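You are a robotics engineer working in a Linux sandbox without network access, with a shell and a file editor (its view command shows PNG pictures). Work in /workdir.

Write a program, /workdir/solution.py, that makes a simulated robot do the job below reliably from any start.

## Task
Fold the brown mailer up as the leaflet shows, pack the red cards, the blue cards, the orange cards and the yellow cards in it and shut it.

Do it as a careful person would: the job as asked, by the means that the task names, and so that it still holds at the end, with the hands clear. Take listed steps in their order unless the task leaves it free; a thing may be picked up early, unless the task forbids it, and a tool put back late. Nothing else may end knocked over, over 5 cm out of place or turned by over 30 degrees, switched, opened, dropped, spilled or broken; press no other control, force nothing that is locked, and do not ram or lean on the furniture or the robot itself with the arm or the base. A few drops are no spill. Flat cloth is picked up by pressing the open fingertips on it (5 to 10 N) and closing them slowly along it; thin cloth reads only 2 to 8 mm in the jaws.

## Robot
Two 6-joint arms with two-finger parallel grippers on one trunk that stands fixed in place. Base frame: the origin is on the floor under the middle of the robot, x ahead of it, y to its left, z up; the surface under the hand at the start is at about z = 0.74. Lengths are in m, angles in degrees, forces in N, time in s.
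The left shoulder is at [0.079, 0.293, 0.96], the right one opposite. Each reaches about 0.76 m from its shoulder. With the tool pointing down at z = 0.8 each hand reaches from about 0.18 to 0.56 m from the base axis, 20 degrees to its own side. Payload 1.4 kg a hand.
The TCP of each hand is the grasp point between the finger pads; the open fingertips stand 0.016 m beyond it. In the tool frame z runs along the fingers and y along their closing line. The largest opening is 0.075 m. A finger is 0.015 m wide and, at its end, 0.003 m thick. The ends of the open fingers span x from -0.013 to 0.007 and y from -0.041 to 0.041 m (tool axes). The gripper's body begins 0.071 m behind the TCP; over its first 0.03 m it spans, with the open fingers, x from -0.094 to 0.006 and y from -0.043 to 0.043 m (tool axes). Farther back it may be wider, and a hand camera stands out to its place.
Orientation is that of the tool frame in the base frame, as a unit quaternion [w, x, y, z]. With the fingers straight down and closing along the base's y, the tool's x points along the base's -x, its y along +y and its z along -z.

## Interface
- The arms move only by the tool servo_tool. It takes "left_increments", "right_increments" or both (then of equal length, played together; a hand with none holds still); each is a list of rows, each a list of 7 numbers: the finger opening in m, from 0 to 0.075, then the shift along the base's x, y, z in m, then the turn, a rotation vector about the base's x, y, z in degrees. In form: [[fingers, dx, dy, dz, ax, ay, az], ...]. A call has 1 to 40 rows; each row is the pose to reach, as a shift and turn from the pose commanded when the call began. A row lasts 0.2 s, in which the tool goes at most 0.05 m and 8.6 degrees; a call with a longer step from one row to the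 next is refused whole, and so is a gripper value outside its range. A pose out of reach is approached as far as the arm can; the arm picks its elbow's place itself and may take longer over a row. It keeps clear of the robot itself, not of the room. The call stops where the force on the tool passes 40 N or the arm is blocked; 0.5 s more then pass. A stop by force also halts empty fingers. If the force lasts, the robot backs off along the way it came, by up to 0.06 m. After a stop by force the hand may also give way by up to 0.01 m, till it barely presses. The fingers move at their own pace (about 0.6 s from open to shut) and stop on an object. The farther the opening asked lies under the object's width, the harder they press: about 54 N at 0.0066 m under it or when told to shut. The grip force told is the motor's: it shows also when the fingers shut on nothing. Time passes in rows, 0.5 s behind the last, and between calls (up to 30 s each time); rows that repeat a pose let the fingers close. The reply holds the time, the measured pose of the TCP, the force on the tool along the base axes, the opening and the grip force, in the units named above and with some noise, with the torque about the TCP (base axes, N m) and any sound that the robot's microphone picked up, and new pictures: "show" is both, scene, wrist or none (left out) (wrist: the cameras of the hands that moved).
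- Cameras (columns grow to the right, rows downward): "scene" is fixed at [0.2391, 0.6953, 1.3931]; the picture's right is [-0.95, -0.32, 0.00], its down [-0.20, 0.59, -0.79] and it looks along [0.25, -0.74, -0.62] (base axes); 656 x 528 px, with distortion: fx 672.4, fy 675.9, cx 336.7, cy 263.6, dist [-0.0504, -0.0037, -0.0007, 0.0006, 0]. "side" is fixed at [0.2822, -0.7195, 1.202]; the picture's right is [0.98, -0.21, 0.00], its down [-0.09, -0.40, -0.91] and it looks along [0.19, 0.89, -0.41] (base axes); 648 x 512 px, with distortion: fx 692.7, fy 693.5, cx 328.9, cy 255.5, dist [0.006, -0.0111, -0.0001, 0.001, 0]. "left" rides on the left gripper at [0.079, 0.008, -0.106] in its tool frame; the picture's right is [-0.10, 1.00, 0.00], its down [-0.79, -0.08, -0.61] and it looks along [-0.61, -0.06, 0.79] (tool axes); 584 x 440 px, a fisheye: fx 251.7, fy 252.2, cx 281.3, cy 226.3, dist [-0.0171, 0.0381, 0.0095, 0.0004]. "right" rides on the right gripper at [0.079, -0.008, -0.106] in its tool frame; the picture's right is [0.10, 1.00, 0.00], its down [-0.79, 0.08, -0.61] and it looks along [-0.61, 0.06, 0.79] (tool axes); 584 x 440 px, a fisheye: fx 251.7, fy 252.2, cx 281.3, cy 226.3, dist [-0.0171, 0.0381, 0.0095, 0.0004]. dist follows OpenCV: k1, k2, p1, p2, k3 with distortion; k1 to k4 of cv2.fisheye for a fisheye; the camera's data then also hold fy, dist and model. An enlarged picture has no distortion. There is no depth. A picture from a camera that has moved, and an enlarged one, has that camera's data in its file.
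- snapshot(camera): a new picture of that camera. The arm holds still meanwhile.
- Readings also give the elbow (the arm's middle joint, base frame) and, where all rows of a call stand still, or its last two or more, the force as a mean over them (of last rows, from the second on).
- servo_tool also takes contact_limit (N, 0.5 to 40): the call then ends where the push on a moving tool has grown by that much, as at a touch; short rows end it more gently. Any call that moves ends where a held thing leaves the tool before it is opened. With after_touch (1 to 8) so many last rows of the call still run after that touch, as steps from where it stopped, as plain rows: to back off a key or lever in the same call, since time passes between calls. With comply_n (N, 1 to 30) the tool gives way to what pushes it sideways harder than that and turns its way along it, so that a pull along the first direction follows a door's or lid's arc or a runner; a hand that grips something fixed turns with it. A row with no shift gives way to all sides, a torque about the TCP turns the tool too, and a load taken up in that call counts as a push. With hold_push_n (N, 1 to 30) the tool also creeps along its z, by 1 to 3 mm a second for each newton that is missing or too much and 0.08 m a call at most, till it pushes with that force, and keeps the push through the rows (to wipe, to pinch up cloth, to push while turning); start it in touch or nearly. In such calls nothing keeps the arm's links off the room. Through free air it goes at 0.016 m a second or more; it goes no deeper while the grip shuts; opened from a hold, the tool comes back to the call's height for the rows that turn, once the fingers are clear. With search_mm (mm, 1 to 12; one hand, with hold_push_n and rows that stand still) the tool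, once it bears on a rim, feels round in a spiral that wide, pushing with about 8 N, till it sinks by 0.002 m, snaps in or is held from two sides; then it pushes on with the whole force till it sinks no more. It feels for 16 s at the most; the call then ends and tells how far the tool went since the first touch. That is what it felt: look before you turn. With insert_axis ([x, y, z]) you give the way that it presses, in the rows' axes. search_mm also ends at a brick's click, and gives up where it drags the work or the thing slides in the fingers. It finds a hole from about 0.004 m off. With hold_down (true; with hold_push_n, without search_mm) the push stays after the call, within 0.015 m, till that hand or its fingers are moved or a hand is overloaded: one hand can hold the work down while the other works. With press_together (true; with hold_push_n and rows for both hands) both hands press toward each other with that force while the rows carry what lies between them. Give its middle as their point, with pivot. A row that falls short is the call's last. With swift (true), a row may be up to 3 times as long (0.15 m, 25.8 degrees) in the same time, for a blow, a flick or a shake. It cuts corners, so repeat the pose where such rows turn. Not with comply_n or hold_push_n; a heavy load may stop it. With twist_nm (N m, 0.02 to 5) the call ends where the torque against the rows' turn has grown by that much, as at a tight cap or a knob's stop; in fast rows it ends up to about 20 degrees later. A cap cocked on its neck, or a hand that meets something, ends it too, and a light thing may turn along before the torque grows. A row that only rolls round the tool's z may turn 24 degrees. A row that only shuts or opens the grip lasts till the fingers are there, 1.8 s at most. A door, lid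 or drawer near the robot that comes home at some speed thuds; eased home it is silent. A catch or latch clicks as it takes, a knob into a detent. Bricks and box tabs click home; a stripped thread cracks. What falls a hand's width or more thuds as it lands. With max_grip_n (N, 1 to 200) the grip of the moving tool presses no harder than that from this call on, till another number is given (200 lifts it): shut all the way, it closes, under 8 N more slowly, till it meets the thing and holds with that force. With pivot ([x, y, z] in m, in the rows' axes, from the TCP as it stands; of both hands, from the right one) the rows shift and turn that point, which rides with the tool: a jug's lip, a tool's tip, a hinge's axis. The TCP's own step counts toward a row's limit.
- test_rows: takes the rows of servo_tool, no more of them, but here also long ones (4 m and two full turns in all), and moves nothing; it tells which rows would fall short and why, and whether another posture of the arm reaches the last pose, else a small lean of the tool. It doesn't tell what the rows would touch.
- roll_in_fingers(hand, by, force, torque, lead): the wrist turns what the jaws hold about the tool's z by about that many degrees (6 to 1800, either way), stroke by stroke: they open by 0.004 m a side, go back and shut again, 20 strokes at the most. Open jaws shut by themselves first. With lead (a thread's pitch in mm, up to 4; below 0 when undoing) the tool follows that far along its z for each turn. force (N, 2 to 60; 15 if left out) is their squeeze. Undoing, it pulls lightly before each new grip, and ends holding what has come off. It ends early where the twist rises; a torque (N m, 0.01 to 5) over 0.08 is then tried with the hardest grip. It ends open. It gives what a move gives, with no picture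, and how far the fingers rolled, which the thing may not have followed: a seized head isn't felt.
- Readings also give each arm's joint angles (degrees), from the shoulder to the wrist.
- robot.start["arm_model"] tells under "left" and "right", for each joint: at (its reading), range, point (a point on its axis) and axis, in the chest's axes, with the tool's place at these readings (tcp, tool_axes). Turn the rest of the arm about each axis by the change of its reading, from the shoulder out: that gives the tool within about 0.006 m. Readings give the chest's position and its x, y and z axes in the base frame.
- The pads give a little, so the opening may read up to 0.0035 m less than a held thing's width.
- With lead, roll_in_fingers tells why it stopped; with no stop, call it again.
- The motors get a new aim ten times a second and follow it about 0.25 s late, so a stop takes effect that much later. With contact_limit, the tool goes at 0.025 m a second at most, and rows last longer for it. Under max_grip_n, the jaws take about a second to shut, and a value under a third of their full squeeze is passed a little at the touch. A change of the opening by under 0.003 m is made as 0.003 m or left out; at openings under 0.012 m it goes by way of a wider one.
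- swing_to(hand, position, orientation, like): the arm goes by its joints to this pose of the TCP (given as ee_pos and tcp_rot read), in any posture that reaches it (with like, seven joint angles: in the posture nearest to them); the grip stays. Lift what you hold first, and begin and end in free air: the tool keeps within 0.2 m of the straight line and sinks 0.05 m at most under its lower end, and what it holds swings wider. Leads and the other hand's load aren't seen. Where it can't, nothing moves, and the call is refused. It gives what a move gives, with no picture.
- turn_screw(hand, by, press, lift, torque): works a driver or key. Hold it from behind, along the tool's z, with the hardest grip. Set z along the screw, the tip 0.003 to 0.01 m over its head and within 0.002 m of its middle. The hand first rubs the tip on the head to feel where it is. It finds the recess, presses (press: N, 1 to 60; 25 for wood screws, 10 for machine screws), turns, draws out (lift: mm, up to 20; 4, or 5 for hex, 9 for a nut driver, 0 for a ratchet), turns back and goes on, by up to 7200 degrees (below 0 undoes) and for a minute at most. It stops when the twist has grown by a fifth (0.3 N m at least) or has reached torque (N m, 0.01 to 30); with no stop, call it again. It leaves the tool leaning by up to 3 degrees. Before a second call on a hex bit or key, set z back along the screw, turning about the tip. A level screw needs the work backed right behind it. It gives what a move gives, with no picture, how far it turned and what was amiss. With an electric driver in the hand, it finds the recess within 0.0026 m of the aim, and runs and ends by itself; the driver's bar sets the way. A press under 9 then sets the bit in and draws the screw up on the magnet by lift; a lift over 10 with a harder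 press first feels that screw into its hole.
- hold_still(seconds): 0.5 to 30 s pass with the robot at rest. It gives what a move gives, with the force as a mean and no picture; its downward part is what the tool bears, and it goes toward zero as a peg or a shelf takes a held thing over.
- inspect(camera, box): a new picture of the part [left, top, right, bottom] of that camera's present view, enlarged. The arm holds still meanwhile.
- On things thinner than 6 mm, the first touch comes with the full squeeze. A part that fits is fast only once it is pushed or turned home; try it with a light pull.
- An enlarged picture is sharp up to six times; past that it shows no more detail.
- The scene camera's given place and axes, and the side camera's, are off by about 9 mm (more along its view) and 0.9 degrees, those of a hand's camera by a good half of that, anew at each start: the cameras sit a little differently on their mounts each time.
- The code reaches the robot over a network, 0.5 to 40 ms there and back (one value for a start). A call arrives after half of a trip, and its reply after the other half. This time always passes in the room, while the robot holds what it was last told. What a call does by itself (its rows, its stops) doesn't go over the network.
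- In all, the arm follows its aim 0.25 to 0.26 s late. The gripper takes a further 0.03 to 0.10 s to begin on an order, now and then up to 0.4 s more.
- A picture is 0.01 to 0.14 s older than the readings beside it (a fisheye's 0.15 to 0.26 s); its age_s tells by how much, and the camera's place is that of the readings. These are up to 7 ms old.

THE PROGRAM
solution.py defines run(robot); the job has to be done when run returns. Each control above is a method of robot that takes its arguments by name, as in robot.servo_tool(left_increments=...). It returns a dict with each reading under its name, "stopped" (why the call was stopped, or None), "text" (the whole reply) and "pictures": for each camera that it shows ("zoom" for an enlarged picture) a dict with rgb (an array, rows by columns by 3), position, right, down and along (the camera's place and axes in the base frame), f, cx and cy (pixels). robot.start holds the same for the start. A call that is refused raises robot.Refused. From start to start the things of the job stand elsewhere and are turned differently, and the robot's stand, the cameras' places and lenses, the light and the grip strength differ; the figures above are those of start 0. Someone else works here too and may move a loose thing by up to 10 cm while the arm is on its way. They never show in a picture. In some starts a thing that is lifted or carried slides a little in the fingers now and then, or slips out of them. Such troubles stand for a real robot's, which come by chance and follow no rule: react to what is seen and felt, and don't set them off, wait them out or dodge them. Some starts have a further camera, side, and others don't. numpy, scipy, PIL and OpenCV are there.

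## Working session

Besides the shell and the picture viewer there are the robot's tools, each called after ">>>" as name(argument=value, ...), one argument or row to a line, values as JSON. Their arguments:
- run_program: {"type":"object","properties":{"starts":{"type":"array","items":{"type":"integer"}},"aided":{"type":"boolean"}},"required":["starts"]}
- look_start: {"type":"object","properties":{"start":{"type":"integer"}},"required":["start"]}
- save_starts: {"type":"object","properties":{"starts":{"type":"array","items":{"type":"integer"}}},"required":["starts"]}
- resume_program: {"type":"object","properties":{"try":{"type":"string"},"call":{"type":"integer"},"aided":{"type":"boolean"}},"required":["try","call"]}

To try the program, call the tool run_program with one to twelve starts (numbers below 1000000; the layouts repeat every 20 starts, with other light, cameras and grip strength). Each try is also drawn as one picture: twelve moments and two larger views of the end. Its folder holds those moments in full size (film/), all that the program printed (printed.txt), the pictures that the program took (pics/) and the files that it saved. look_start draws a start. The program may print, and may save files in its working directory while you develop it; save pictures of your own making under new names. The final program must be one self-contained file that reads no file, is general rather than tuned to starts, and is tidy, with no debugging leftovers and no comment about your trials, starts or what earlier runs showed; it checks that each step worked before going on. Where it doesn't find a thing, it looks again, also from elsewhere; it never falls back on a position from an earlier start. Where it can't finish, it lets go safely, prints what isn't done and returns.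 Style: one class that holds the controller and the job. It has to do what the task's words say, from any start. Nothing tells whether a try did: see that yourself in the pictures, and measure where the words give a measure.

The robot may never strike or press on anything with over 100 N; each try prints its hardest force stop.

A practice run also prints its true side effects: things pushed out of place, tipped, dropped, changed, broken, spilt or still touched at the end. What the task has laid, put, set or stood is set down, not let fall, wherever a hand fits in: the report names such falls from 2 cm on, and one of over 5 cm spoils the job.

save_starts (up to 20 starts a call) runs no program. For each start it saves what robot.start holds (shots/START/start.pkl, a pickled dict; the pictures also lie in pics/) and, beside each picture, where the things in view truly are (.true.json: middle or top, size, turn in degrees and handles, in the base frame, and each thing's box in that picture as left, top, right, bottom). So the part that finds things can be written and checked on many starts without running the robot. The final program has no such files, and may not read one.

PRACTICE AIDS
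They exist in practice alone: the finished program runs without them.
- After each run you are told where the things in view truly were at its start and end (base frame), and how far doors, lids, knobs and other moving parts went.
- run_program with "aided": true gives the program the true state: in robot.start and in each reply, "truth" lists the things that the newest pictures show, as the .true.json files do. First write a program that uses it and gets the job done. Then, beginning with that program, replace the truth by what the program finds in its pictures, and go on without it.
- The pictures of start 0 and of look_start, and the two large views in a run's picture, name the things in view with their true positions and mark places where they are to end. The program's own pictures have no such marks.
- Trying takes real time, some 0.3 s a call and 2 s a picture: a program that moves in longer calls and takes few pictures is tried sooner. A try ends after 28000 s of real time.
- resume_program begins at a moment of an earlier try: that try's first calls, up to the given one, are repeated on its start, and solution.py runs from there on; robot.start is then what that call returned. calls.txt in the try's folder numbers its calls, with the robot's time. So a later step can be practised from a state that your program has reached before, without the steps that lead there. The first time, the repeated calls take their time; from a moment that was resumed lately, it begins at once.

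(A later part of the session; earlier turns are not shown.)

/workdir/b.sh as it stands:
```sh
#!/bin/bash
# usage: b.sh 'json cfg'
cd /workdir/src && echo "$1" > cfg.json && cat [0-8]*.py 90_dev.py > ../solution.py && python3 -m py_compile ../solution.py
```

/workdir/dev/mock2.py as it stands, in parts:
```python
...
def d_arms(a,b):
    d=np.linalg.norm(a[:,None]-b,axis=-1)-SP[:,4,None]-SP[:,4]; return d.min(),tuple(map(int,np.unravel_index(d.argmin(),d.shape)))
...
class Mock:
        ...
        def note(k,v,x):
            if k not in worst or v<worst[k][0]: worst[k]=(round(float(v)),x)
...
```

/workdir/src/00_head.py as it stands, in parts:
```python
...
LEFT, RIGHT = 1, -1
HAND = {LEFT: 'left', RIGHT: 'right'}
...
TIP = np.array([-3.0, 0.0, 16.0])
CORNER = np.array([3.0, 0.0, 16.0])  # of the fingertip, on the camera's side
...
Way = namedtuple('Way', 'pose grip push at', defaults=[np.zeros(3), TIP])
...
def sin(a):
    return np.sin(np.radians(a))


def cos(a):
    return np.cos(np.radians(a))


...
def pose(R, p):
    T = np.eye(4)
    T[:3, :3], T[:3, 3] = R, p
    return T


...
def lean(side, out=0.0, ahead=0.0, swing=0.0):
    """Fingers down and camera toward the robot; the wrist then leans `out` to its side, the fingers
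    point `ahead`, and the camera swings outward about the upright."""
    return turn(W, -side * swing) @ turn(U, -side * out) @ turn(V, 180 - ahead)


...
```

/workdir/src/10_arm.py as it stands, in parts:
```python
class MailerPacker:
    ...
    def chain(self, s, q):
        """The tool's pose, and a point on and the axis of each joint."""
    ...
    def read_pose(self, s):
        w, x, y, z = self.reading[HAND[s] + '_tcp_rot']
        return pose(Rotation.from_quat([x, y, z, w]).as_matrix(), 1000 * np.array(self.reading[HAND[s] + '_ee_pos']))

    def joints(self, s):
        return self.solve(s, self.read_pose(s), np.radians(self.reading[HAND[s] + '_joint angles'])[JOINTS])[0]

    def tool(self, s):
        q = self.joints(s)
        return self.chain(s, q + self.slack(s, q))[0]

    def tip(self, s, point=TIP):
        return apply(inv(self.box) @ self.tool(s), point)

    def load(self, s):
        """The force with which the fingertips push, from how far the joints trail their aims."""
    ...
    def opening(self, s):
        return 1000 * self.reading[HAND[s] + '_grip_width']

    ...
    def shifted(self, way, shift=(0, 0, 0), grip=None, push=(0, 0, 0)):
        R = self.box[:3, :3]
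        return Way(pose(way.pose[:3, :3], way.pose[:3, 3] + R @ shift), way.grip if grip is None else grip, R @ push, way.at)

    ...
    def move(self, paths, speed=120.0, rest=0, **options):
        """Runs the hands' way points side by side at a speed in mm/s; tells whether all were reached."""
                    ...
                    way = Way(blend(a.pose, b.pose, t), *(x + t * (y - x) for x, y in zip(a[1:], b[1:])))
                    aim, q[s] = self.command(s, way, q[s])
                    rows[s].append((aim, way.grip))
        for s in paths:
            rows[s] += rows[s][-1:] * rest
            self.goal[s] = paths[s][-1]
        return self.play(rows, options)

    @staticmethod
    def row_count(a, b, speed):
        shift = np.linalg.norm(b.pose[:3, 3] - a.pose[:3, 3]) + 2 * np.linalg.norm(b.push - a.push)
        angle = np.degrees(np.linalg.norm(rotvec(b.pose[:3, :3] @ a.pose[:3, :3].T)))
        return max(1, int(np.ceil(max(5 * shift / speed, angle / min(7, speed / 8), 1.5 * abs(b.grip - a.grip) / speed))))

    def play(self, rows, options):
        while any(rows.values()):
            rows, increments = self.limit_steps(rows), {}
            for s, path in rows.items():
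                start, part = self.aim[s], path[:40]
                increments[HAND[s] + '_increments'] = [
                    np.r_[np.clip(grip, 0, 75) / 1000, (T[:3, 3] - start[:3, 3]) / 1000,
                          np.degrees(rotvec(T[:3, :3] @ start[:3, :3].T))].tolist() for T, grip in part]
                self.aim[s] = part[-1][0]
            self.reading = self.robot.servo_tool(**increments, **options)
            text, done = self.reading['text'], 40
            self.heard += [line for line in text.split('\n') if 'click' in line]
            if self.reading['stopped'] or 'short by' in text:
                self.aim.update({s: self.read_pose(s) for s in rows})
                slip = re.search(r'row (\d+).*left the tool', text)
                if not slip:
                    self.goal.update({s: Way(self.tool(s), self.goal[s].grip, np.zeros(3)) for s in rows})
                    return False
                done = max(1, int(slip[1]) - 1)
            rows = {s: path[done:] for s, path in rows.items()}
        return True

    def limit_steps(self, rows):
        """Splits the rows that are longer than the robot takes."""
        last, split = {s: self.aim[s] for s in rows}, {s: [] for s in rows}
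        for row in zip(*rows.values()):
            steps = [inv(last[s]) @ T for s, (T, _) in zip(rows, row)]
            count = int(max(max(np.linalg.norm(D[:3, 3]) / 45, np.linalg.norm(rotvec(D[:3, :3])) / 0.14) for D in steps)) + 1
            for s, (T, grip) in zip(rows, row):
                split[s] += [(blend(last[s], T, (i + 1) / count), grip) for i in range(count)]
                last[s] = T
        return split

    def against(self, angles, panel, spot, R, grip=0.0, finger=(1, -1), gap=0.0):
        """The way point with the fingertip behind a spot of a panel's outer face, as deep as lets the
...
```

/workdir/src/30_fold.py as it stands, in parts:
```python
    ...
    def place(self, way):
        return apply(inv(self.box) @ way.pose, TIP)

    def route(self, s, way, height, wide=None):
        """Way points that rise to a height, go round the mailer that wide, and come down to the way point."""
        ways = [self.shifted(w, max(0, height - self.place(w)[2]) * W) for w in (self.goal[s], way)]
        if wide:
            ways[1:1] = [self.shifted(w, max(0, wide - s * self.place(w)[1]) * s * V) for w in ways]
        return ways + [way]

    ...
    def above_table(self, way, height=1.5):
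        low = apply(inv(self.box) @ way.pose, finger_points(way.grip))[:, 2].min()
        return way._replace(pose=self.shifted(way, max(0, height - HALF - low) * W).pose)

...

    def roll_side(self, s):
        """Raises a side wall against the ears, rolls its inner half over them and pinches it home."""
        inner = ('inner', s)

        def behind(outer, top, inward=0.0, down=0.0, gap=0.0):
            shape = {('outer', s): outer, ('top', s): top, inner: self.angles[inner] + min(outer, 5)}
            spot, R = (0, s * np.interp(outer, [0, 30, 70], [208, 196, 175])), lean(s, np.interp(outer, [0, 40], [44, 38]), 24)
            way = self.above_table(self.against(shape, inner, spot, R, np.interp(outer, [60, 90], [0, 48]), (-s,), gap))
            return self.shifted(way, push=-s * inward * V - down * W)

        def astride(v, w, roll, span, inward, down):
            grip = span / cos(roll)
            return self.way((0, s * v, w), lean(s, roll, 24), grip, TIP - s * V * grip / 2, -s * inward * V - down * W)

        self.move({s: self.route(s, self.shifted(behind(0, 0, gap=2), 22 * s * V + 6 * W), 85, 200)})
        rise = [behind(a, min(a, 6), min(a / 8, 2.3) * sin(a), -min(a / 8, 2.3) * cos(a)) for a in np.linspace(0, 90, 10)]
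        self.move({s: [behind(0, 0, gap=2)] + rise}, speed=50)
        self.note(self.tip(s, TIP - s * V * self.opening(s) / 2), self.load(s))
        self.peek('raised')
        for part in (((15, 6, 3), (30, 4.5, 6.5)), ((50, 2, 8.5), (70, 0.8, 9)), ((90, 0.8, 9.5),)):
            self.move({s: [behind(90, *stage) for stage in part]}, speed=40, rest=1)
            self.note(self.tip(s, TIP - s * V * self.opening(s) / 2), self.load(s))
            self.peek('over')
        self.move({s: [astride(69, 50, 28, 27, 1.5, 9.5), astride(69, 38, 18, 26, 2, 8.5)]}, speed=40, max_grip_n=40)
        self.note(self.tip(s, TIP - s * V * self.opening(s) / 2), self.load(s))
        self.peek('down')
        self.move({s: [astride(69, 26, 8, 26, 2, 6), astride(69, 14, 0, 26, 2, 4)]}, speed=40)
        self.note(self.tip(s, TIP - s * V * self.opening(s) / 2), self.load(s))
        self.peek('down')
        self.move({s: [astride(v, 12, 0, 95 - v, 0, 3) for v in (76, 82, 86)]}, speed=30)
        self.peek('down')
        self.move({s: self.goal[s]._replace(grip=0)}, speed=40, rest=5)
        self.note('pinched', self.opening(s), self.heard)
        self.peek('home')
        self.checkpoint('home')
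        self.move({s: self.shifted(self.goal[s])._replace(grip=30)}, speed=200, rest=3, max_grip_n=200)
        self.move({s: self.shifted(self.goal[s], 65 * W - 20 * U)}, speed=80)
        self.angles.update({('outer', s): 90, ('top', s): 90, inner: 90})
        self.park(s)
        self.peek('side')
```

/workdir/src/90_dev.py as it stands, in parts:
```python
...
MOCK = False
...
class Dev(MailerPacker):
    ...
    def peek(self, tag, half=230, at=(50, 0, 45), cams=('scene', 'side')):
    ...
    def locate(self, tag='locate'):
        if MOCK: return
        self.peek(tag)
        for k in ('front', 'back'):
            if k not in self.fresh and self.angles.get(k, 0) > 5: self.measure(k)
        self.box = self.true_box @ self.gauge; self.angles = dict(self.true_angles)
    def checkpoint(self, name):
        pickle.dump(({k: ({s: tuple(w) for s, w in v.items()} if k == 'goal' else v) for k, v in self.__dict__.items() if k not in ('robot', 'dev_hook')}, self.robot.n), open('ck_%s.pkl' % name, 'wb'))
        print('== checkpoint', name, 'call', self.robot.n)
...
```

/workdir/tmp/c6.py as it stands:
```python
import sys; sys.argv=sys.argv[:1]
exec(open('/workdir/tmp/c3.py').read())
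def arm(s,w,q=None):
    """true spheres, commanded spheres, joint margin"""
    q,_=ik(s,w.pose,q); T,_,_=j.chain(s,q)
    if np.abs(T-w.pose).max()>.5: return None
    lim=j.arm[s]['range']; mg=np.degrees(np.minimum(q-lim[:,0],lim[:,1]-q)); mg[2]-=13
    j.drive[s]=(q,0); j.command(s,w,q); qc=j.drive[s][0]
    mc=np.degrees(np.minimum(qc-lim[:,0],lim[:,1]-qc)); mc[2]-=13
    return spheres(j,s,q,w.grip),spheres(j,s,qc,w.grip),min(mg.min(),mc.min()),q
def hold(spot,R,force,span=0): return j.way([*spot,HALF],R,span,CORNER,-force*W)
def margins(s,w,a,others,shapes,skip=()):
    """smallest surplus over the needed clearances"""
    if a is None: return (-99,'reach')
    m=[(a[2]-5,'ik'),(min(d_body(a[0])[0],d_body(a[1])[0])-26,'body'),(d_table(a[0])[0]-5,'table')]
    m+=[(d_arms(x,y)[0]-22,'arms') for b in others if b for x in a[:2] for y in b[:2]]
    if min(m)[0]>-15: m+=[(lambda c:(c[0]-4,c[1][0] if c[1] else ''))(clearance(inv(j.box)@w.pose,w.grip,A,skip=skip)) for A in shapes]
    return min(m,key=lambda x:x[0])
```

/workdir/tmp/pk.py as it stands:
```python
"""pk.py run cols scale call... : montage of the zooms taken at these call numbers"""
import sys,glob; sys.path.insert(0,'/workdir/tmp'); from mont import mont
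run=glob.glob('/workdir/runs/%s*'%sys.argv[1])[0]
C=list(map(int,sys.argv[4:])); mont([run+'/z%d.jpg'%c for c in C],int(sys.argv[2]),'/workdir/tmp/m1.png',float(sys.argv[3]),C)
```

View /workdir/runs/057_start14/film.png

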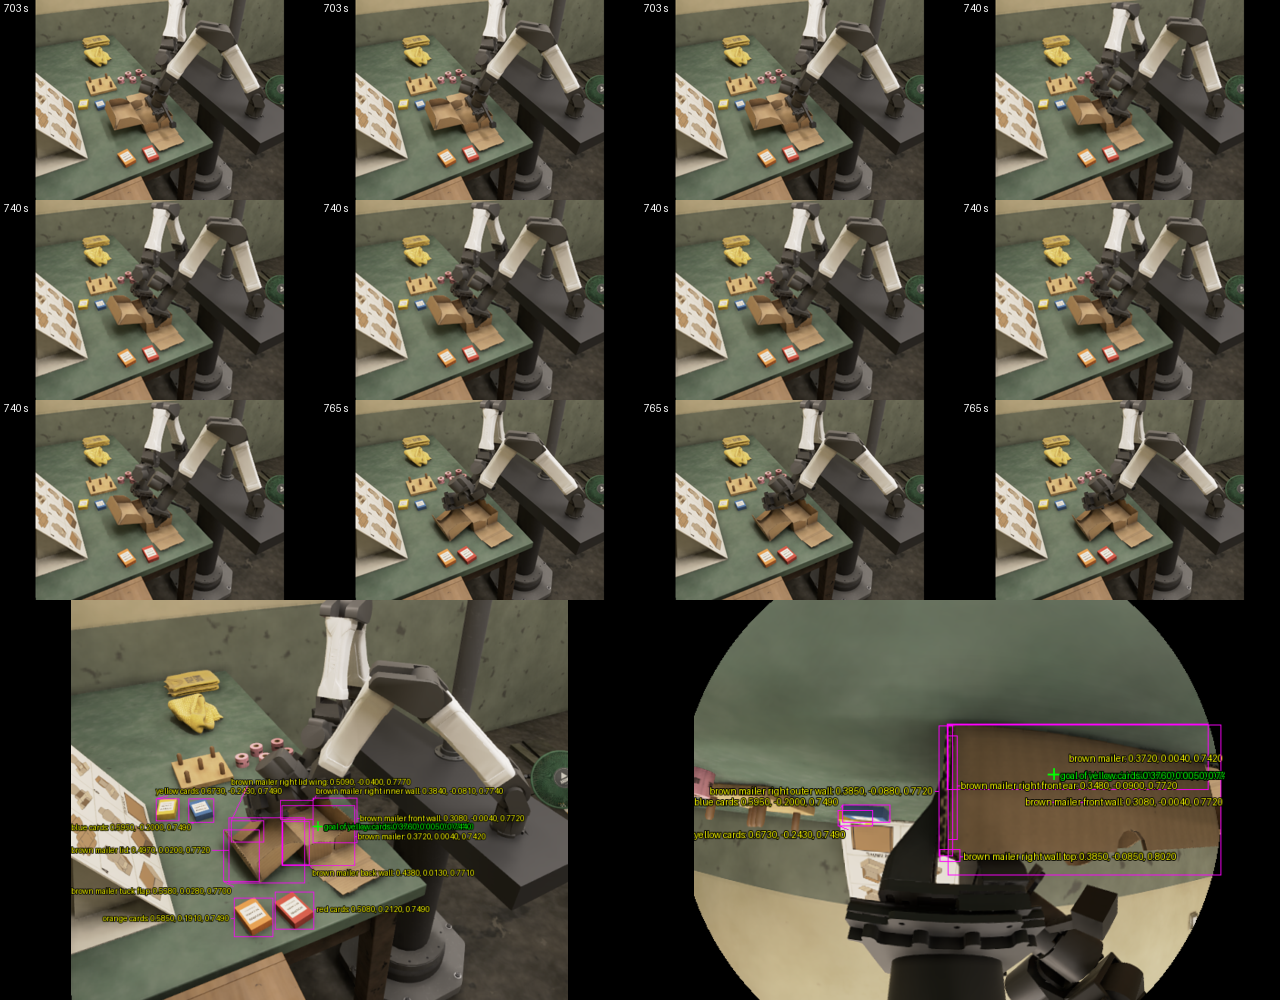

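```bash
cd /workdir && python3 - <<'EOF'
s=open('src/10_arm.py').read()
old=s[s.index("            if self.reading['stopped'] or 'short by' in text:"):s.index("    def limit_steps")]
new='''            if self.reading['stopped'] or 'short by' in text:
                idle = {s: self.aim[s] for s in HAND if s not in rows and self.reading['stopped']}
                self.aim.update({s: self.read_pose(s) for s in (*rows, *idle)})
                slip = re.search(r'row (\\d+).*left the tool', text)
                if not slip:
                    self.goal.update({s: Way(self.tool(s), self.goal[s].grip, np.zeros(3)) for s in (*rows, *idle)})
                    return False
                done = max(1, int(slip[1])) - 1
                rows.update({s: [(T, self.goal[s].grip)] * len(rows[-s]) for s, T in idle.items()})
            rows = {s: path[done:] for s, path in rows.items()}
        return True

'''
s=s.replace(old,new); open('src/10_arm.py','w').write(s)
s=open('src/30_fold.py').read()
i=s.index("    def roll_side")
new='''    def roll_side(self, s):
        """Raises a side wall against the ears, rolls its inner half over them and pinches it home."""
        inner = ('inner', s)

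        def behind(outer, top, inward=0.0, down=0.0, gap=0.0):
            shape = {('outer', s): outer, ('top', s): top, inner: self.angles[inner] + min(outer, 5)}
            spot, R = (0, s * np.interp(outer, [0, 30, 70], [208, 196, 175])), lean(s, np.interp(outer, [0, 40], [44, 38]), 24)
            way = self.above_table(self.against(shape, inner, spot, R, np.interp(outer, [60, 90], [0, 48]), (-s,), gap))
            return self.shifted(way, push=-s * inward * V - down * W)

        def astride(v, w, roll, span, inward=0.0, down=0.0):
            grip = span / cos(roll)
            R = lean(s, roll, np.interp(roll, [0, 38], [42, 24]))
            return self.way((np.interp(roll, [0, 38], [-16, 0]), s * v, w), R, grip, TIP - s * V * grip / 2, -s * inward * V - down * W)

        def show(tag):
            self.note(self.tip(s, TIP - s * V * self.opening(s) / 2), self.opening(s), self.tip(-s, CORNER), self.load(-s), self.heard)
            self.peek(tag, half=130, at=(0, s * 60, 50))

        self.move({s: self.route(s, self.shifted(behind(0, 0, gap=2), 22 * s * V + 6 * W), 85, 200)})
        rise = [behind(a, min(a, 6), min(a / 8, 2.3) * sin(a), -min(a / 8, 2.3) * cos(a)) for a in np.linspace(0, 90, 10)]
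        self.move({s: [behind(0, 0, gap=2)] + rise}, speed=50)
        self.move({s: [behind(90, *stage) for stage in ((15, 6, 3), (30, 4.5, 6.5), (50, 2, 8.5), (70, 0.8, 9), (90, 0.8, 9.5))]}, speed=40, rest=1)
        show('over')
        self.move({s: [astride(69, 50, 28, 27, 1.5, 9.5), astride(69, 38, 18, 26, 2, 8.5)]}, speed=40, max_grip_n=40)
        self.move({s: [astride(69, 28, 8, 26, 2, 6), astride(69, 22, 0, 26, 2, 4)]}, speed=40)
        show('down')
        self.move({s: [astride(v, 20, 0, 95 - v, 0, 2) for v in (76, 82)]}, speed=30, rest=2, max_grip_n=200)
        show('astride')
        self.checkpoint('astride')
        loose = self.shifted(self.goal[-s])
        self.move({-s: [loose, loose._replace(grip=30), loose._replace(grip=30), self.shifted(loose, 60 * W - 20 * U, 30)]}, speed=80)
        top = self.way((32, s * 87, 61), lean(-s, 55, 30, 25), 0, CORNER)
        self.move({-s: [self.shifted(top, 30 * W - 110 * s * V), self.shifted(top, 14 * W - 20 * s * V), self.shifted(top, 6 * W)]}, speed=80)
        show('above')
        self.checkpoint('above')
        self.move({-s: [top, self.shifted(top, push=-8 * W)]}, speed=40, rest=1)
        self.move({s: astride(84.6, 20, 0, 10.2)}, speed=100, rest=3)
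        show('shut')
        for force in (12, 16, 20, 24, 28):
            self.move({-s: self.shifted(top, push=-force * W)}, speed=40, rest=3)
            show('press %d' % force)
            if self.heard:
                break
        self.checkpoint('home')
'''
open('src/30_fold.py','w').write(s[:i]+new)
EOF
./b.sh '{"resume":["056_start14","earheld"],"before":["exec(open(\"/workdir/tmp/before.txt\").read())","j.move({1:j.route(1,j.way((24,94,28),lean(1,0,32),0),85)})"],"steps":["j.roll_side(RIGHT)"]}' && python3 dev/mock2.py 14
```

```text
dry run done: 17 calls 37 s!! 14 call 2 [] {'card left': (-1, ('10/11', (('back ear', 1), (-3, -2, 16))))}
```

>>> resume_program(
  try="056_start14",
  call=212,
  aided=true,
)

```text
start 14: the program ran to its end; ended at 757 s after 37 calls; force stops 1, the hardest at 40 N; side effects: mailer front is still touched; mailer right side is still touched; mailer right inner is still touched; mailer back is still touched; mailer lid is still touched; picture: runs/058_start14/film.png
truly, at the start (base frame, m): brown mailer middle [0.387, -0.012, 0.741], turned -91.0 degrees; red cards middle [0.493, 0.213, 0.749], turned 0.0 degrees; brown mailer inside top [0.391, -0.012, 0.743], turned -91.0 degrees; blue cards middle [0.595, -0.2, 0.749], turned 2.0 degrees; orange cards middle [0.585, 0.191, 0.749], turned 10.0 degrees; yellow cards middle [0.673, -0.243, 0.749], turned -17.0 degrees; pink ticket roll middle [0.288, -0.433, 0.755], turned -65.0 degrees; pink ticket roll middle [0.36, -0.432, 0.755], turned -15.0 degrees; pink ticket roll middle [0.422, -0.388, 0.755], turned 10.0 degrees; pink ticket roll middle [0.284, -0.36, 0.755], turned -90.0 degrees; pink ticket roll middle [0.356, -0.358,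 0.755], turned -40.0 degrees; peg stand middle [0.547, -0.39, 0.767], turned -90.0 degrees; brown mailer right inner wall middle [0.384, -0.198, 0.741], turned to 0.0 degrees (shut 90.0, open 0.0); brown mailer left inner wall middle [0.391, 0.175, 0.741], turned to 0.0 degrees (shut 90.0, open 0.0); brown mailer right wall top middle [0.385, -0.167, 0.741], turned to 0.0 degrees (shut 90.0, open 0.0); brown mailer left wall top middle [0.39, 0.143, 0.741], turned to 0.0 degrees (shut 90.0, open 0.0)
truly, at the end (base frame, m): brown mailer middle [0.396, 0.002, 0.743], turned -87.0 degrees; red cards middle [0.493, 0.213, 0.749], turned 0.0 degrees; brown mailer inside top [0.4, 0.003, 0.744], turned -87.0 degrees; blue cards middle [0.595, -0.2, 0.749], turned 2.0 degrees; orange cards middle [0.585, 0.191, 0.749], turned 10.0 degrees; yellow cards middle [0.673, -0.243, 0.749], turned -17.0 degrees; brown mailer right front ear middle [0.364, -0.089, 0.773], turned to 89.6 degrees (shut 90.0, open 0.0); brown mailer right outer wall middle [0.401, -0.091, 0.772], turned to 90.0 degrees (shut 90.0, open 0.0); brown mailer right inner wall middle [0.401, -0.084, 0.775], turned to 110.5 degrees (shut 90.0, open 0.0); brown mailer right back ear middle [0.44, -0.085, 0.773], turned to 89.6 degrees (shut 90.0, open 0.0); brown mailer right wall top middle [0.402, -0.087, 0.802], turned to 69.5 degrees (shut 90.0, open 0.0); brown mailer back wall middle [0.464, 0.006, 0.77], turned to 83.3 degrees (shut 90.0, open 0.0); brown mailer front wall middle [0.331, -0.001, 0.773], turned to 86.8 degrees (shut 90.0, open 0.0); brown mailer right lid wing middle [0.536, -0.067, 0.818], turned to 103.3 degrees (shut 90.0, open 0.0); brown mailer lid middle [0.53, 0.01, 0.797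], turned to -83.7 degrees (shut 90.0, open 0.0); brown mailer left back ear middle [0.43, 0.098, 0.773], turned to 83.1 degrees (shut 90.0, open 0.0)
truly, parts that move: brown mailer right inner wall turns from 90 (shut) to 0 (open) degrees: 0 at the start, 0 to 110.5 on the way, 110.5 at the end; brown mailer left inner wall turns from 90 (shut) to 0 (open) degrees: 0 at the start, 0 to 8.3 on the way, 8.3 at the end; brown mailer right wall top turns from 90 (shut) to 0 (open) degrees: 0 at the start, 0 to 78.7 on the way, 69.5 at the end; brown mailer left wall top turns from 90 (shut) to 0 (open) degrees: 0 at the start, 0 to 0.5 on the way, 0.5 at the end; brown mailer left front ear turns from 90 (shut) to 0 (open) degrees: 88.4 at the start, 88.4 to 88.4 on the way, 88.4 at the end; brown mailer front wall turns from 90 (shut) to 0 (open) degrees: 86.9 at the start, 86.8 to 86.9 on the way, 86.8 at the end; brown mailer left back ear turns from 90 (shut) to 0 (open) degrees: 84.5 at the start, 81.9 to 84.5 on the way, 83.1 at the end; brown mailer right front ear turns from 90 (shut) to 0 (open) degrees: 89.6 at the start, 89.3 to 89.6 on the way, 89.6 at the end
[ -4.3 -71.4  53.9] 48.4 [11.5 96.6 18.2] [  0.1   0.4 -15.4] []
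#217 t730 over: beL 83 beR 90 feL 88 feR 90 iL 8 iR 44 oR 87 tR 75 off [-1.3  1.9  0. ] -0.9 tilt 0
NOTE 218 ['stopped in row 6 (right hand): the held thing left the tool; the commanded pose is now the measured one']
[-16.8 -62.3  20.7] 26.0 [10.2 95.6 17.3] [  0.    0.7 -15. ] []
#222 t735 down: beL 83 beR 90 feL 88 feR 89 front 87 iR 84 oR 88 tR 77 off [-1.3  2.2  0. ] -0.9 tilt 0
NOTE 223 ['stopped in row 5 (right hand): the held thing left the tool; the commanded pose is now the measured one']
[-14.6 -78.2  20.7] 11.7 [11.6 95.9 17.4] [ -0.4   0.7 -14.5] []
#226 t738 astride: beL 83 beR 90 feL 88 feR 90 iL 8 iR 107 oR 90 tR 70 off [-0.9  1.9  0. ] -0.7 tilt 0
== checkpoint astride call 226
[-15.5 -79.2  20. ] 11.7 [ 21.  -88.2  60.8] [1.3 1.1 0.9] []
#230 t745 above: back 91 beR 90 feR 90 flap 104 front 87 iR 108 lid -76 oR 90 tR 70 wR 103 off [-1.   1.1  0. ] -1.1 tilt 0
== checkpoint above call 230
NOTE 231 ['stopped in row 4 (left hand): the force on the tool passed its limit at 40 N (the readings are from after the stop); the commanded pose is now the measured one']
[-14.3 -84.9  21.8] 9.2 [ 15.6 -78.   36.7] [0.2 0.4 1. ] []
#234 t748 shut: back 88 beL 83 beR 90 feR 90 front 87 iR 110 lid -84 oR 90 tR 70 wR 103 off [-4.  -0.9  0. ] 1.2 tilt 0
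[-14.  -84.8  22. ] 9.2 [ 17.7 -72.1  25.3] [-0.4  1.3 -6.9] []
#237 t751 press 12: back 83 beL 83 beR 90 feR 90 front 87 iR 110 lid -84 oR 90 tR 70 wR 103 off [-4.  -0.9  0. ] 1.2 tilt 1
[-13.7 -84.7  21.8] 9.2 [ 16.6 -71.4  22.3] [ -0.7   2.1 -10.4] []
#240 t752 press 16: back 83 beL 83 beR 90 feR 90 front 87 iR 110 lid -84 oR 90 tR 70 wR 103 off [-3.9 -0.9  0. ] 1.4 tilt 1
[-13.8 -84.3  22. ] 9.2 [ 15.5 -70.4  19.1] [ -1.1   2.9 -13.9] []
#243 t754 press 20: back 83 beL 83 beR 90 feR 90 front 87 iR 110 lid -84 oR 90 tR 70 wR 103 off [-3.9 -1.1  0. ] 1.4 tilt 1
[-13.3 -84.3  22.3] 9.2 [ 13.4 -68.7  15.3] [ -1.3   3.4 -17.4] []
#246 t755 press 24: back 83 beL 83 beR 90 feR 90 front 87 iR 110 lid -84 oR 90 tR 70 wR 103 off [-3.6 -1.2  0. ] 1.5 tilt 1
[-13.1 -84.4  22.7] 9.2 [ 10.8 -67.5   9. ] [ -2.    5.3 -19.8] []
#249 t756 press 28: back 83 beL 83 beR 90 feR 90 front 87 iR 110 lid -84 oR 90 tR 70 wR 103 off [-3.3 -1.1  0. ] 1.4 tilt 1
== checkpoint home call 249
```

```bash
cd /workdir && python3 tmp/pk.py 058 3 0.7 229 230 234 225 226 233
```

```text
(no output)
```

View /workdir/tmp/m1.png

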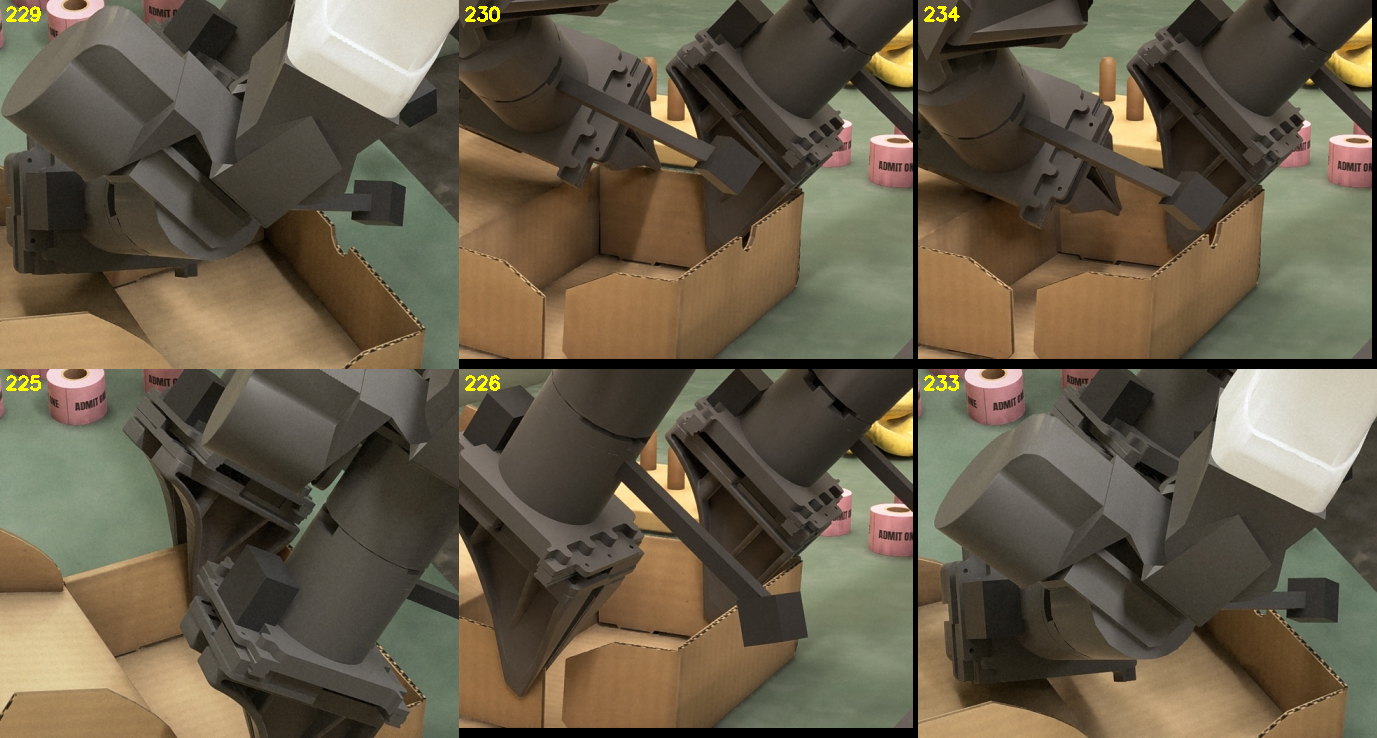

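```bash
cd /workdir && cat > tmp/c8.py <<'EOF'
exec(open('/workdir/tmp/c6.py').read())
j.box=pose(np.eye(3),[395,10,741.5])
A={'back':85,'lid':-75,'flap':104,('wing',1):90,('wing',-1):104,'front':87,('back ear',1):86,('back ear',-1):90,('front ear',1):88,('front ear',-1):90,('outer',-1):90,('top',-1):70,('inner',-1):110,('inner',1):9}
s=RIGHT; skip=[('outer',s),('top',s),('inner',s),('back ear',s),('front ear',s)]
def search(pincher,cands,pins):
    C=[]
    for key,w in cands:
        a=arm(-pincher,w); mm=margins(-pincher,w,a,[],[A],skip)
        if mm[0]>0: C.append((key,a,mm))
    print(len(C),'of',len(cands))
    for u0,w0,ah0 in pins:
        w=j.way((u0,s*84,w0),lean(s,0,ah0),14,TIP-s*V*7); r=arm(pincher,w); print((u0,w0,ah0),margins(pincher,w,r,[],[A],skip))
        res=[(round(min(mm[0],min(d_arms(x,y)[0]-22 for x in a[:2] for y in r[:2]))),round(mm[0]))+key for key,a,mm in C]
        res.sort(reverse=True); print('   ',res[:6])
pins=((-5,20,24),(-16,20,42),(-25,30,40))
print('present roles')
search(s,[((u,out,ah,sw),j.way((u,s*86,62),lean(-s,out,ah,sw),0,TIP,-22*W)) for u,out,ah,sw in itertools.product((30,42,54),(0,12,24,34),(0,12,24,34),(60,75,90,105))],pins)
print('swapped')
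search(-s,[((u,out,ah,sw),j.way((u,s*82,58),lean(s,out,ah,sw),20,TIP-s*V*10,-22*W)) for u,out,ah,sw in itertools.product((25,38,50),(40,50,60),(-12,0,12,24),(0,15))],pins)
EOF
python3 tmp/c8.py
```

```text
present roles
65 of 192
(-5, 20, 24) (np.float64(29.63343388175111), 'front')
    [(-6, 1, 42, 34, 34, 75), (-11, 3, 54, 24, 34, 75), (-13, 4, 30, 34, 34, 75), (-14, 11, 30, 34, 34, 60), (-14, 3, 42, 34, 34, 60), (-14, 1, 42, 34, 24, 60)]
(-16, 20, 42) (np.float64(1.0255156117615485), 'front')
    [(12, 12, 42, 24, 34, 75), (11, 11, 42, 24, 24, 60), (10, 11, 30, 34, 34, 60), (9, 18, 30, 24, 34, 75), (7, 18, 42, 12, 34, 90), (7, 7, 54, 12, 34, 75)]
(-25, 30, 40) (np.float64(2.7256599547978038), 'front')
    [(13, 18, 42, 12, 34, 90), (13, 18, 30, 24, 34, 75), (12, 12, 42, 24, 34, 75), (11, 11, 42, 24, 24, 60), (11, 11, 30, 34, 34, 60), (9, 13, 42, 24, 34, 60)]
swapped
60 of 72
(-5, 20, 24) (np.float64(29.63343388175111), 'front')
    [(4, 6, 38, 60, 0, 15), (4, 4, 38, 60, -12, 0), (1, 2, 50, 60, 12, 15), (1, 1, 50, 60, 0, 0), (1, 1, 50, 50, 0, 15), (-2, 12, 25, 60, -12, 0)]
(-16, 20, 42) (np.float64(1.0255156117615485), 'front')
    [(19, 19, 25, 60, 12, 15), (18, 19, 25, 60, 0, 0), (14, 14, 38, 60, 24, 15), (13, 13, 25, 50, 0, 15), (13, 13, 25, 50, -12, 0), (12, 12, 25, 60, 0, 15)]
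(-25, 30, 40) (np.float64(2.7256599547978038), 'front')
    [(19, 19, 25, 60, 12, 15), (19, 19, 25, 60, 0, 0), (16, 20, 25, 50, 12, 15), (16, 20, 25, 50, 0, 0), (14, 25, 25, 60, 24, 15), (14, 14, 38, 60, 24, 15)]
```

```bash
cd /workdir && python3 - <<'EOF'
s=open('src/10_arm.py').read()
new='''    def settle(self, s, within=1.0):
        """In free air: takes out what the hand lies off its way point."""
        for _ in range(3):
            if np.linalg.norm(self.tip(s) - self.place(self.goal[s])) < within:
                break
            self.drive[s] = self.joints(s), self.drive[s][1]
            self.aim[s] = self.chain(s, sum(self.drive[s]))[0]
            self.move({s: self.goal[s]}, rest=1)

    @staticmethod
    def row_count'''
s=s.replace("    @staticmethod\n    def row_count",new); open('src/10_arm.py','w').write(s)
EOF
cat > src/x1.txt <<'EOF'
self=j; s=RIGHT
j.angles.update({('outer',s):90,('top',s):70,('inner',s):110})
def pin(g,u=-16,w=20,ah=42,down=0): return j.way((u,s*(94.8-g),w),lean(s,0,ah),g,TIP-s*V*g/2,-down*W)
def show(tag,cams=('side',)):
    self.note(self.tip(s, TIP - s * V * self.opening(s) / 2), self.opening(s), self.tip(-s), self.load(-s), self.reading['left_wrist_force'], self.heard)
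    self.peek(tag,half=110,at=(0,-70,50),cams=cams)
if MOCK: j.move({s:j.route(s,pin(13),85)},speed=90)
h=j.shifted(j.goal[-s]); j.move({-s:[h,h._replace(grip=30),h._replace(grip=30),j.shifted(h,65*W-20*U,30)]},speed=80)
j.locate()
top=j.way((42,s*85,62),lean(-s,20,32,78),0,TIP)
j.move({-s:[j.shifted(top,40*W-110*s*V),j.shifted(top,25*W-20*s*V),j.shifted(top,12*W)]},speed=100)
self.note(self.tip(-s)); j.settle(-s)
show('above')
j.checkpoint('above')
j.move({-s:[top,j.shifted(top,push=-8*W)]},speed=40,rest=1)
j.move({s:pin(10.2)},speed=100,rest=3)
show('10.2')
for f in (12,16,20,24,28):
    j.move({-s:j.shifted(top,push=-f*W)},speed=40,rest=3)
    show('press %d'%f)
    if j.heard: break
j.checkpoint('pressed')
EOF
./b.sh '{"resume":["058_start14","astride"],"before":["exec(open(\"/workdir/tmp/before.txt\").read())","j.move({1:j.route(1,j.way((24,94,28),lean(1,0,32),0),85)})"],"steps":["exec(open(\"/workdir/src/x1.txt\").read())"]}' && python3 dev/mock2.py 14
```

```text
dry run done: 15 calls 28 s!! 14 call 2 [] {'card left': (-1, ('10/11', (('back ear', 1), (-3, -2, 16))))}
!! 14 call 10 [] {'card right': (-1, ('0/4', (('top', -1), (-14, 5, -30))))}
```

>>> resume_program(
  try="058_start14",
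  call=226,
  aided=true,
)

```text
start 14: the program ran to its end; ended at 758 s after 22 calls; force stops 0; side effects: mailer is still touched; mailer right side is still touched; mailer right inner is still touched; mailer right dust is still touched; picture: runs/059_start14/film.png
truly, at the start (base frame, m): brown mailer middle [0.387, -0.012, 0.741], turned -91.0 degrees; red cards middle [0.493, 0.213, 0.749], turned 0.0 degrees; brown mailer inside top [0.391, -0.012, 0.743], turned -91.0 degrees; blue cards middle [0.595, -0.2, 0.749], turned 2.0 degrees; orange cards middle [0.585, 0.191, 0.749], turned 10.0 degrees; yellow cards middle [0.673, -0.243, 0.749], turned -17.0 degrees; pink ticket roll middle [0.288, -0.433, 0.755], turned -65.0 degrees; pink ticket roll middle [0.36, -0.432, 0.755], turned -15.0 degrees; pink ticket roll middle [0.422, -0.388, 0.755], turned 10.0 degrees; pink ticket roll middle [0.284, -0.36, 0.755], turned -90.0 degrees; pink ticket roll middle [0.356, -0.358, 0.755], turned -40.0 degrees; peg stand middle [0.547, -0.39, 0.767], turned -90.0 degrees; brown mailer right inner wall middle [0.384, -0.198, 0.741], turned to 0.0 degrees (shut 90.0, open 0.0); brown mailer left inner wall middle [0.391, 0.175, 0.741], turned to 0.0 degrees (shut 90.0, open 0.0); brown mailer right wall top middle [0.385, -0.167, 0.741], turned to 0.0 degrees (shut 90.0, open 0.0); brown mailer left wall top middle [0.39, 0.143, 0.741], turned to 0.0 degrees (shut 90.0, open 0.0)
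truly, at the end (base frame, m): brown mailer middle [0.394, 0.005, 0.741], turned -88.0 degrees; red cards middle [0.493, 0.213, 0.749], turned 0.0 degrees; brown mailer inside top [0.398, 0.005, 0.743], turned -88.0 degrees; blue cards middle [0.595, -0.2, 0.749], turned 2.0 degrees; orange cards middle [0.585, 0.191, 0.749], turned 10.0 degrees; yellow cards middle [0.673, -0.243, 0.749], turned -17.0 degrees; brown mailer right front ear middle [0.36, -0.087, 0.771], turned to 89.6 degrees (shut 90.0, open 0.0); brown mailer right outer wall middle [0.398, -0.089, 0.771], turned to 90.0 degrees (shut 90.0, open 0.0); brown mailer right inner wall middle [0.397, -0.082, 0.773], turned to 110.7 degrees (shut 90.0, open 0.0); brown mailer right wall top middle [0.397, -0.085, 0.801], turned to 69.3 degrees (shut 90.0, open 0.0); brown mailer right back ear middle [0.436, -0.084, 0.772], turned to 89.6 degrees (shut 90.0, open 0.0); brown mailer back wall middle [0.462, 0.007, 0.77], turned to 83.4 degrees (shut 90.0, open 0.0); brown mailer front wall middle [0.329, 0.002, 0.77], turned to 86.8 degrees (shut 90.0, open 0.0); brown mailer lid middle [0.527, 0.009, 0.79], turned to -91.7 degrees (shut 90.0, open 0.0); brown mailer right lid wing middle [0.534, -0.068, 0.811], turned to 101.2 degrees (shut 90.0, open 0.0); brown mailer left back ear middle [0.43, 0.099, 0.772], turned to 83.1 degrees (shut 90.0, open 0.0)
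truly, parts that move: brown mailer right inner wall turns from 90 (shut) to 0 (open) degrees: 0 at the start, 0 to 110.7 on the way, 110.7 at the end; brown mailer left inner wall turns from 90 (shut) to 0 (open) degrees: 0 at the start, 0 to 8.3 on the way, 8.3 at the end; brown mailer right wall top turns from 90 (shut) to 0 (open) degrees: 0 at the start, 0 to 78.7 on the way, 69.3 at the end; brown mailer left wall top turns from 90 (shut) to 0 (open) degrees: 0 at the start, 0 to 0.5 on the way, 0.5 at the end; brown mailer left back ear turns from 90 (shut) to 0 (open) degrees: 81.9 at the start, 81.9 to 83.8 on the way, 83.1 at the end; brown mailer left outer wall turns from 90 (shut) to 0 (open) degrees: 0.3 at the start, 0 to 0.8 on the way, 0.3 at the end; brown mailer left front ear turns from 90 (shut) to 0 (open) degrees: 88.4 at the start, 88.4 to 88.4 on the way, 88.4 at the end; brown mailer front wall turns from 90 (shut) to 0 (open) degrees: 86.9 at the start, 86.8 to 86.9 on the way, 86.8 at the end
#229 t741 locate: beL 83 beR 90 feL 88 feR 90 front 87 iR 108 oR 90 tR 70 off [-1.   1.6  0. ] -0.5 tilt 0
    (back unseen) [ 32.4 -83.7  66.2]
[-13.7 -80.8  20.2] 11.4 [ 42.5 -85.   74. ] [-0.2  0.1  0. ] [-1.2, 0.6, -1.1] []
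#235 t747 above: back 91 beR 90 feR 90 flap 104 front 87 iR 108 lid -74 oR 90 tR 70 wR 103 off [-0.2 -0.2  0. ] 0.0 tilt 0
== checkpoint above call 235
[-15.2 -82.5  20.8] 9.2 [ 30.7 -61.9  26.6] [ 0.2 -0.7 -1.6] [-2.3, 2.1, 0.8] []
#238 t751 10.2: back 89 beL 83 beR 90 feR 90 front 87 iR 111 lid -81 oR 90 tR 69 wR 102 off [-3.8 -0.4  0. ] 1.0 tilt 0
[-15.2 -82.5  20.8] 9.2 [ 23.4 -48.8   5. ] [ 0.2 -0.4 -0.9] [0.4, -1.5, -0.1] []
#240 t752 press 12: back 84 beL 83 beR 90 feR 90 front 87 iR 111 lid -89 oR 90 tR 69 wR 102 off [-3.8 -0.4  0. ] 1.0 tilt 0
[-15.2 -82.5  20.8] 9.2 [ 22.3 -47.2   2. ] [ 0.   0.  -4.5] [-0.2, 0.7, 3.4] []
#242 t753 press 16: back 84 beL 83 beR 90 feR 90 front 87 iR 111 lid -93 oR 90 tR 69 wR 102 off [-3.8 -0.4  0. ] 1.0 tilt 0
[-15.3 -82.4  20.8] 9.2 [ 22.2 -45.8   0.7] [-0.3  0.4 -8.7] [0.1, -0.8, 7.4] []
#244 t755 press 20: back 84 beL 83 beR 90 feR 90 front 87 iR 111 lid -93 oR 90 tR 69 wR 102 off [-3.8 -0.4  0. ] 1.0 tilt 0
[-15.4 -82.4  20.7] 9.2 [ 21.2 -45.2  -0.6] [ -0.4   1.  -12.7] [1.1, -1.8, 12.9] []
#246 t756 press 24: back 83 beL 83 beR 90 feR 90 front 87 iR 111 lid -93 oR 90 tR 69 wR 102 off [-3.8 -0.4  0. ] 1.0 tilt 0
[-15.4 -82.4  20.7] 9.2 [ 20.4 -44.9  -1.7] [ -0.6   1.7 -16.8] [2.8, -1.7, 17.9] []
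#248 t758 press 28: back 83 beL 83 beR 90 feR 90 front 87 iR 111 lid -92 oR 90 tR 69 wR 101 off [-3.8 -0.4  0. ] 1.0 tilt 0
== checkpoint pressed call 248
```

```bash
cd /workdir && python3 tmp/pk.py 059 2 1.0 235 238
```

```text
(no output)
```

View /workdir/tmp/m1.png

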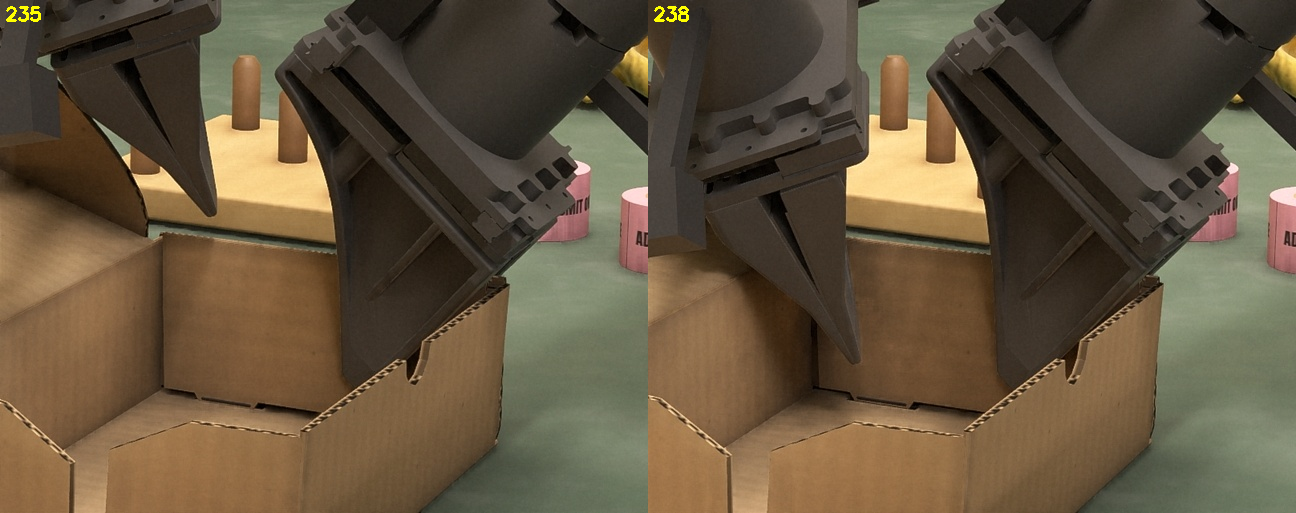

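```bash
cd /workdir && cat > tmp/c9.py <<'EOF'
exec(open('/workdir/tmp/c6.py').read())
j.box=pose(np.eye(3),[395,10,741.5])
for s in (RIGHT,LEFT):
  A={'back':85,'lid':-75,'flap':104,('wing',1):90,('wing',-1):104,'front':87,('back ear',1):86,('back ear',-1):90,('front ear',1):88,('front ear',-1):90,('outer',s):90,('top',s):70,('inner',s):110}
  skip=[('outer',s),('top',s),('inner',s),('back ear',s),('front ear',s)]
  C=[]
  for u,out,ah,sw in itertools.product((25,35,45),(50,56,62),(-12,0,12,24),(0,)):
    ws=[j.way((u,s*v,w),lean(s,out,ah,sw),48,TIP-s*V*24,-f*W) for v,w,f in ((72,53,8),(76,55,24))]
    a=[arm(s,w) for w in ws]; mm=min((margins(s,w,b,[],[A],skip) for w,b in zip(ws,a)),key=lambda x:x[0])
    if mm[0]>0: C.append(((u,out,ah),a,mm))
  print(len(C))
  for u0,ah0 in ((-10,30),(-10,42),(-20,30),(-20,38),(-28,30)):
    ws=[j.way((u0,s*v,w),lean(s,0,ah0),g,TIP-s*V*g/2) for v,w,g in ((62,75,42),(62,45,42),(84,22,12))]; r=[arm(-s,w) for w in ws]; print((u0,ah0),[margins(-s,w,b,[],[A],skip) for w,b in zip(ws,r)][-1])
    res=[(round(min([mm[0]]+[d_arms(x,y)[0]-22 for ai,ri in ((0,0),(0,1),(1,2)) for x in a[ai][:2] for y in r[ri][:2]])),round(mm[0]))+key for key,a,mm in C]
    res.sort(reverse=True); print('   ',res[:7])
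EOF
python3 tmp/c9.py
```

```text
31
(-10, 30) (np.float64(19.946170451000018), 'front')
    [(5, 5, 35, 62, 0), (5, 5, 25, 56, -12), (4, 12, 35, 62, 12), (4, 12, 25, 62, 0), (4, 6, 35, 56, 0), (3, 3, 45, 62, 12), (3, 3, 25, 62, -12)]
(-10, 42) (np.float64(6.555129653663833), 'front')
    [(9, 12, 35, 62, 12), (7, 7, 35, 50, 0), (6, 13, 25, 56, 0), (6, 12, 25, 62, 0), (6, 6, 35, 56, 0), (6, 6, 25, 50, -12), (5, 21, 25, 56, 12)]
(-20, 30) (np.float64(10.922399325584731), 'front')
    [(11, 12, 25, 62, 0), (9, 12, 35, 62, 12), (6, 6, 35, 56, 0), (5, 8, 45, 62, 24), (5, 5, 35, 62, 0), (5, 5, 25, 56, -12), (4, 15, 25, 62, 12)]
(-20, 38) (np.float64(3.354671000937591), 'front')
    [(12, 13, 25, 56, 0), (12, 12, 25, 62, 0), (11, 15, 25, 62, 12), (10, 12, 35, 62, 12), (7, 7, 35, 50, 0), (6, 6, 35, 56, 0), (6, 6, 25, 50, -12)]
(-28, 30) (np.float64(4.93544933974875), 'front')
    [(12, 12, 25, 62, 0), (11, 12, 35, 62, 12), (8, 15, 25, 62, 12), (7, 13, 25, 56, 0), (6, 13, 35, 62, 24), (6, 6, 35, 56, 0), (6, 6, 25, 50, -12)]
28
(-10, 30) (np.float64(19.946170451000018), 'front')
    [(5, 5, 35, 62, 0), (4, 12, 35, 62, 12), (4, 12, 25, 62, 0), (4, 6, 35, 56, 0), (4, 4, 25, 56, -12), (3, 3, 45, 62, 12), (3, 3, 25, 62, -12)]
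(-10, 42) (np.float64(6.555129653663833), 'front')
    [(9, 12, 35, 62, 12), (6, 13, 25, 56, 0), (6, 12, 25, 62, 0), (6, 6, 35, 56, 0), (6, 6, 35, 50, 0), (5, 21, 25, 56, 12), (5, 14, 25, 50, 0)]
(-20, 30) (np.float64(10.922399325584731), 'front')
    [(11, 12, 25, 62, 0), (9, 12, 35, 62, 12), (6, 6, 35, 56, 0), (5, 8, 45, 62, 24), (5, 5, 35, 62, 0), (4, 15, 25, 62, 12), (4, 13, 25, 56, 0)]
(-20, 38) (np.float64(3.354671000937591), 'front')
    [(12, 13, 25, 56, 0), (12, 12, 25, 62, 0), (11, 15, 25, 62, 12), (10, 12, 35, 62, 12), (6, 6, 35, 56, 0), (6, 6, 35, 50, 0), (5, 21, 25, 56, 12)]
(-28, 30) (np.float64(4.93544933974875), 'front')
    [(12, 12, 25, 62, 0), (11, 12, 35, 62, 12), (8, 15, 25, 62, 12), (7, 13, 25, 56, 0), (6, 13, 35, 62, 24), (6, 6, 35, 56, 0), (5, 6, 35, 50, 0)]
```

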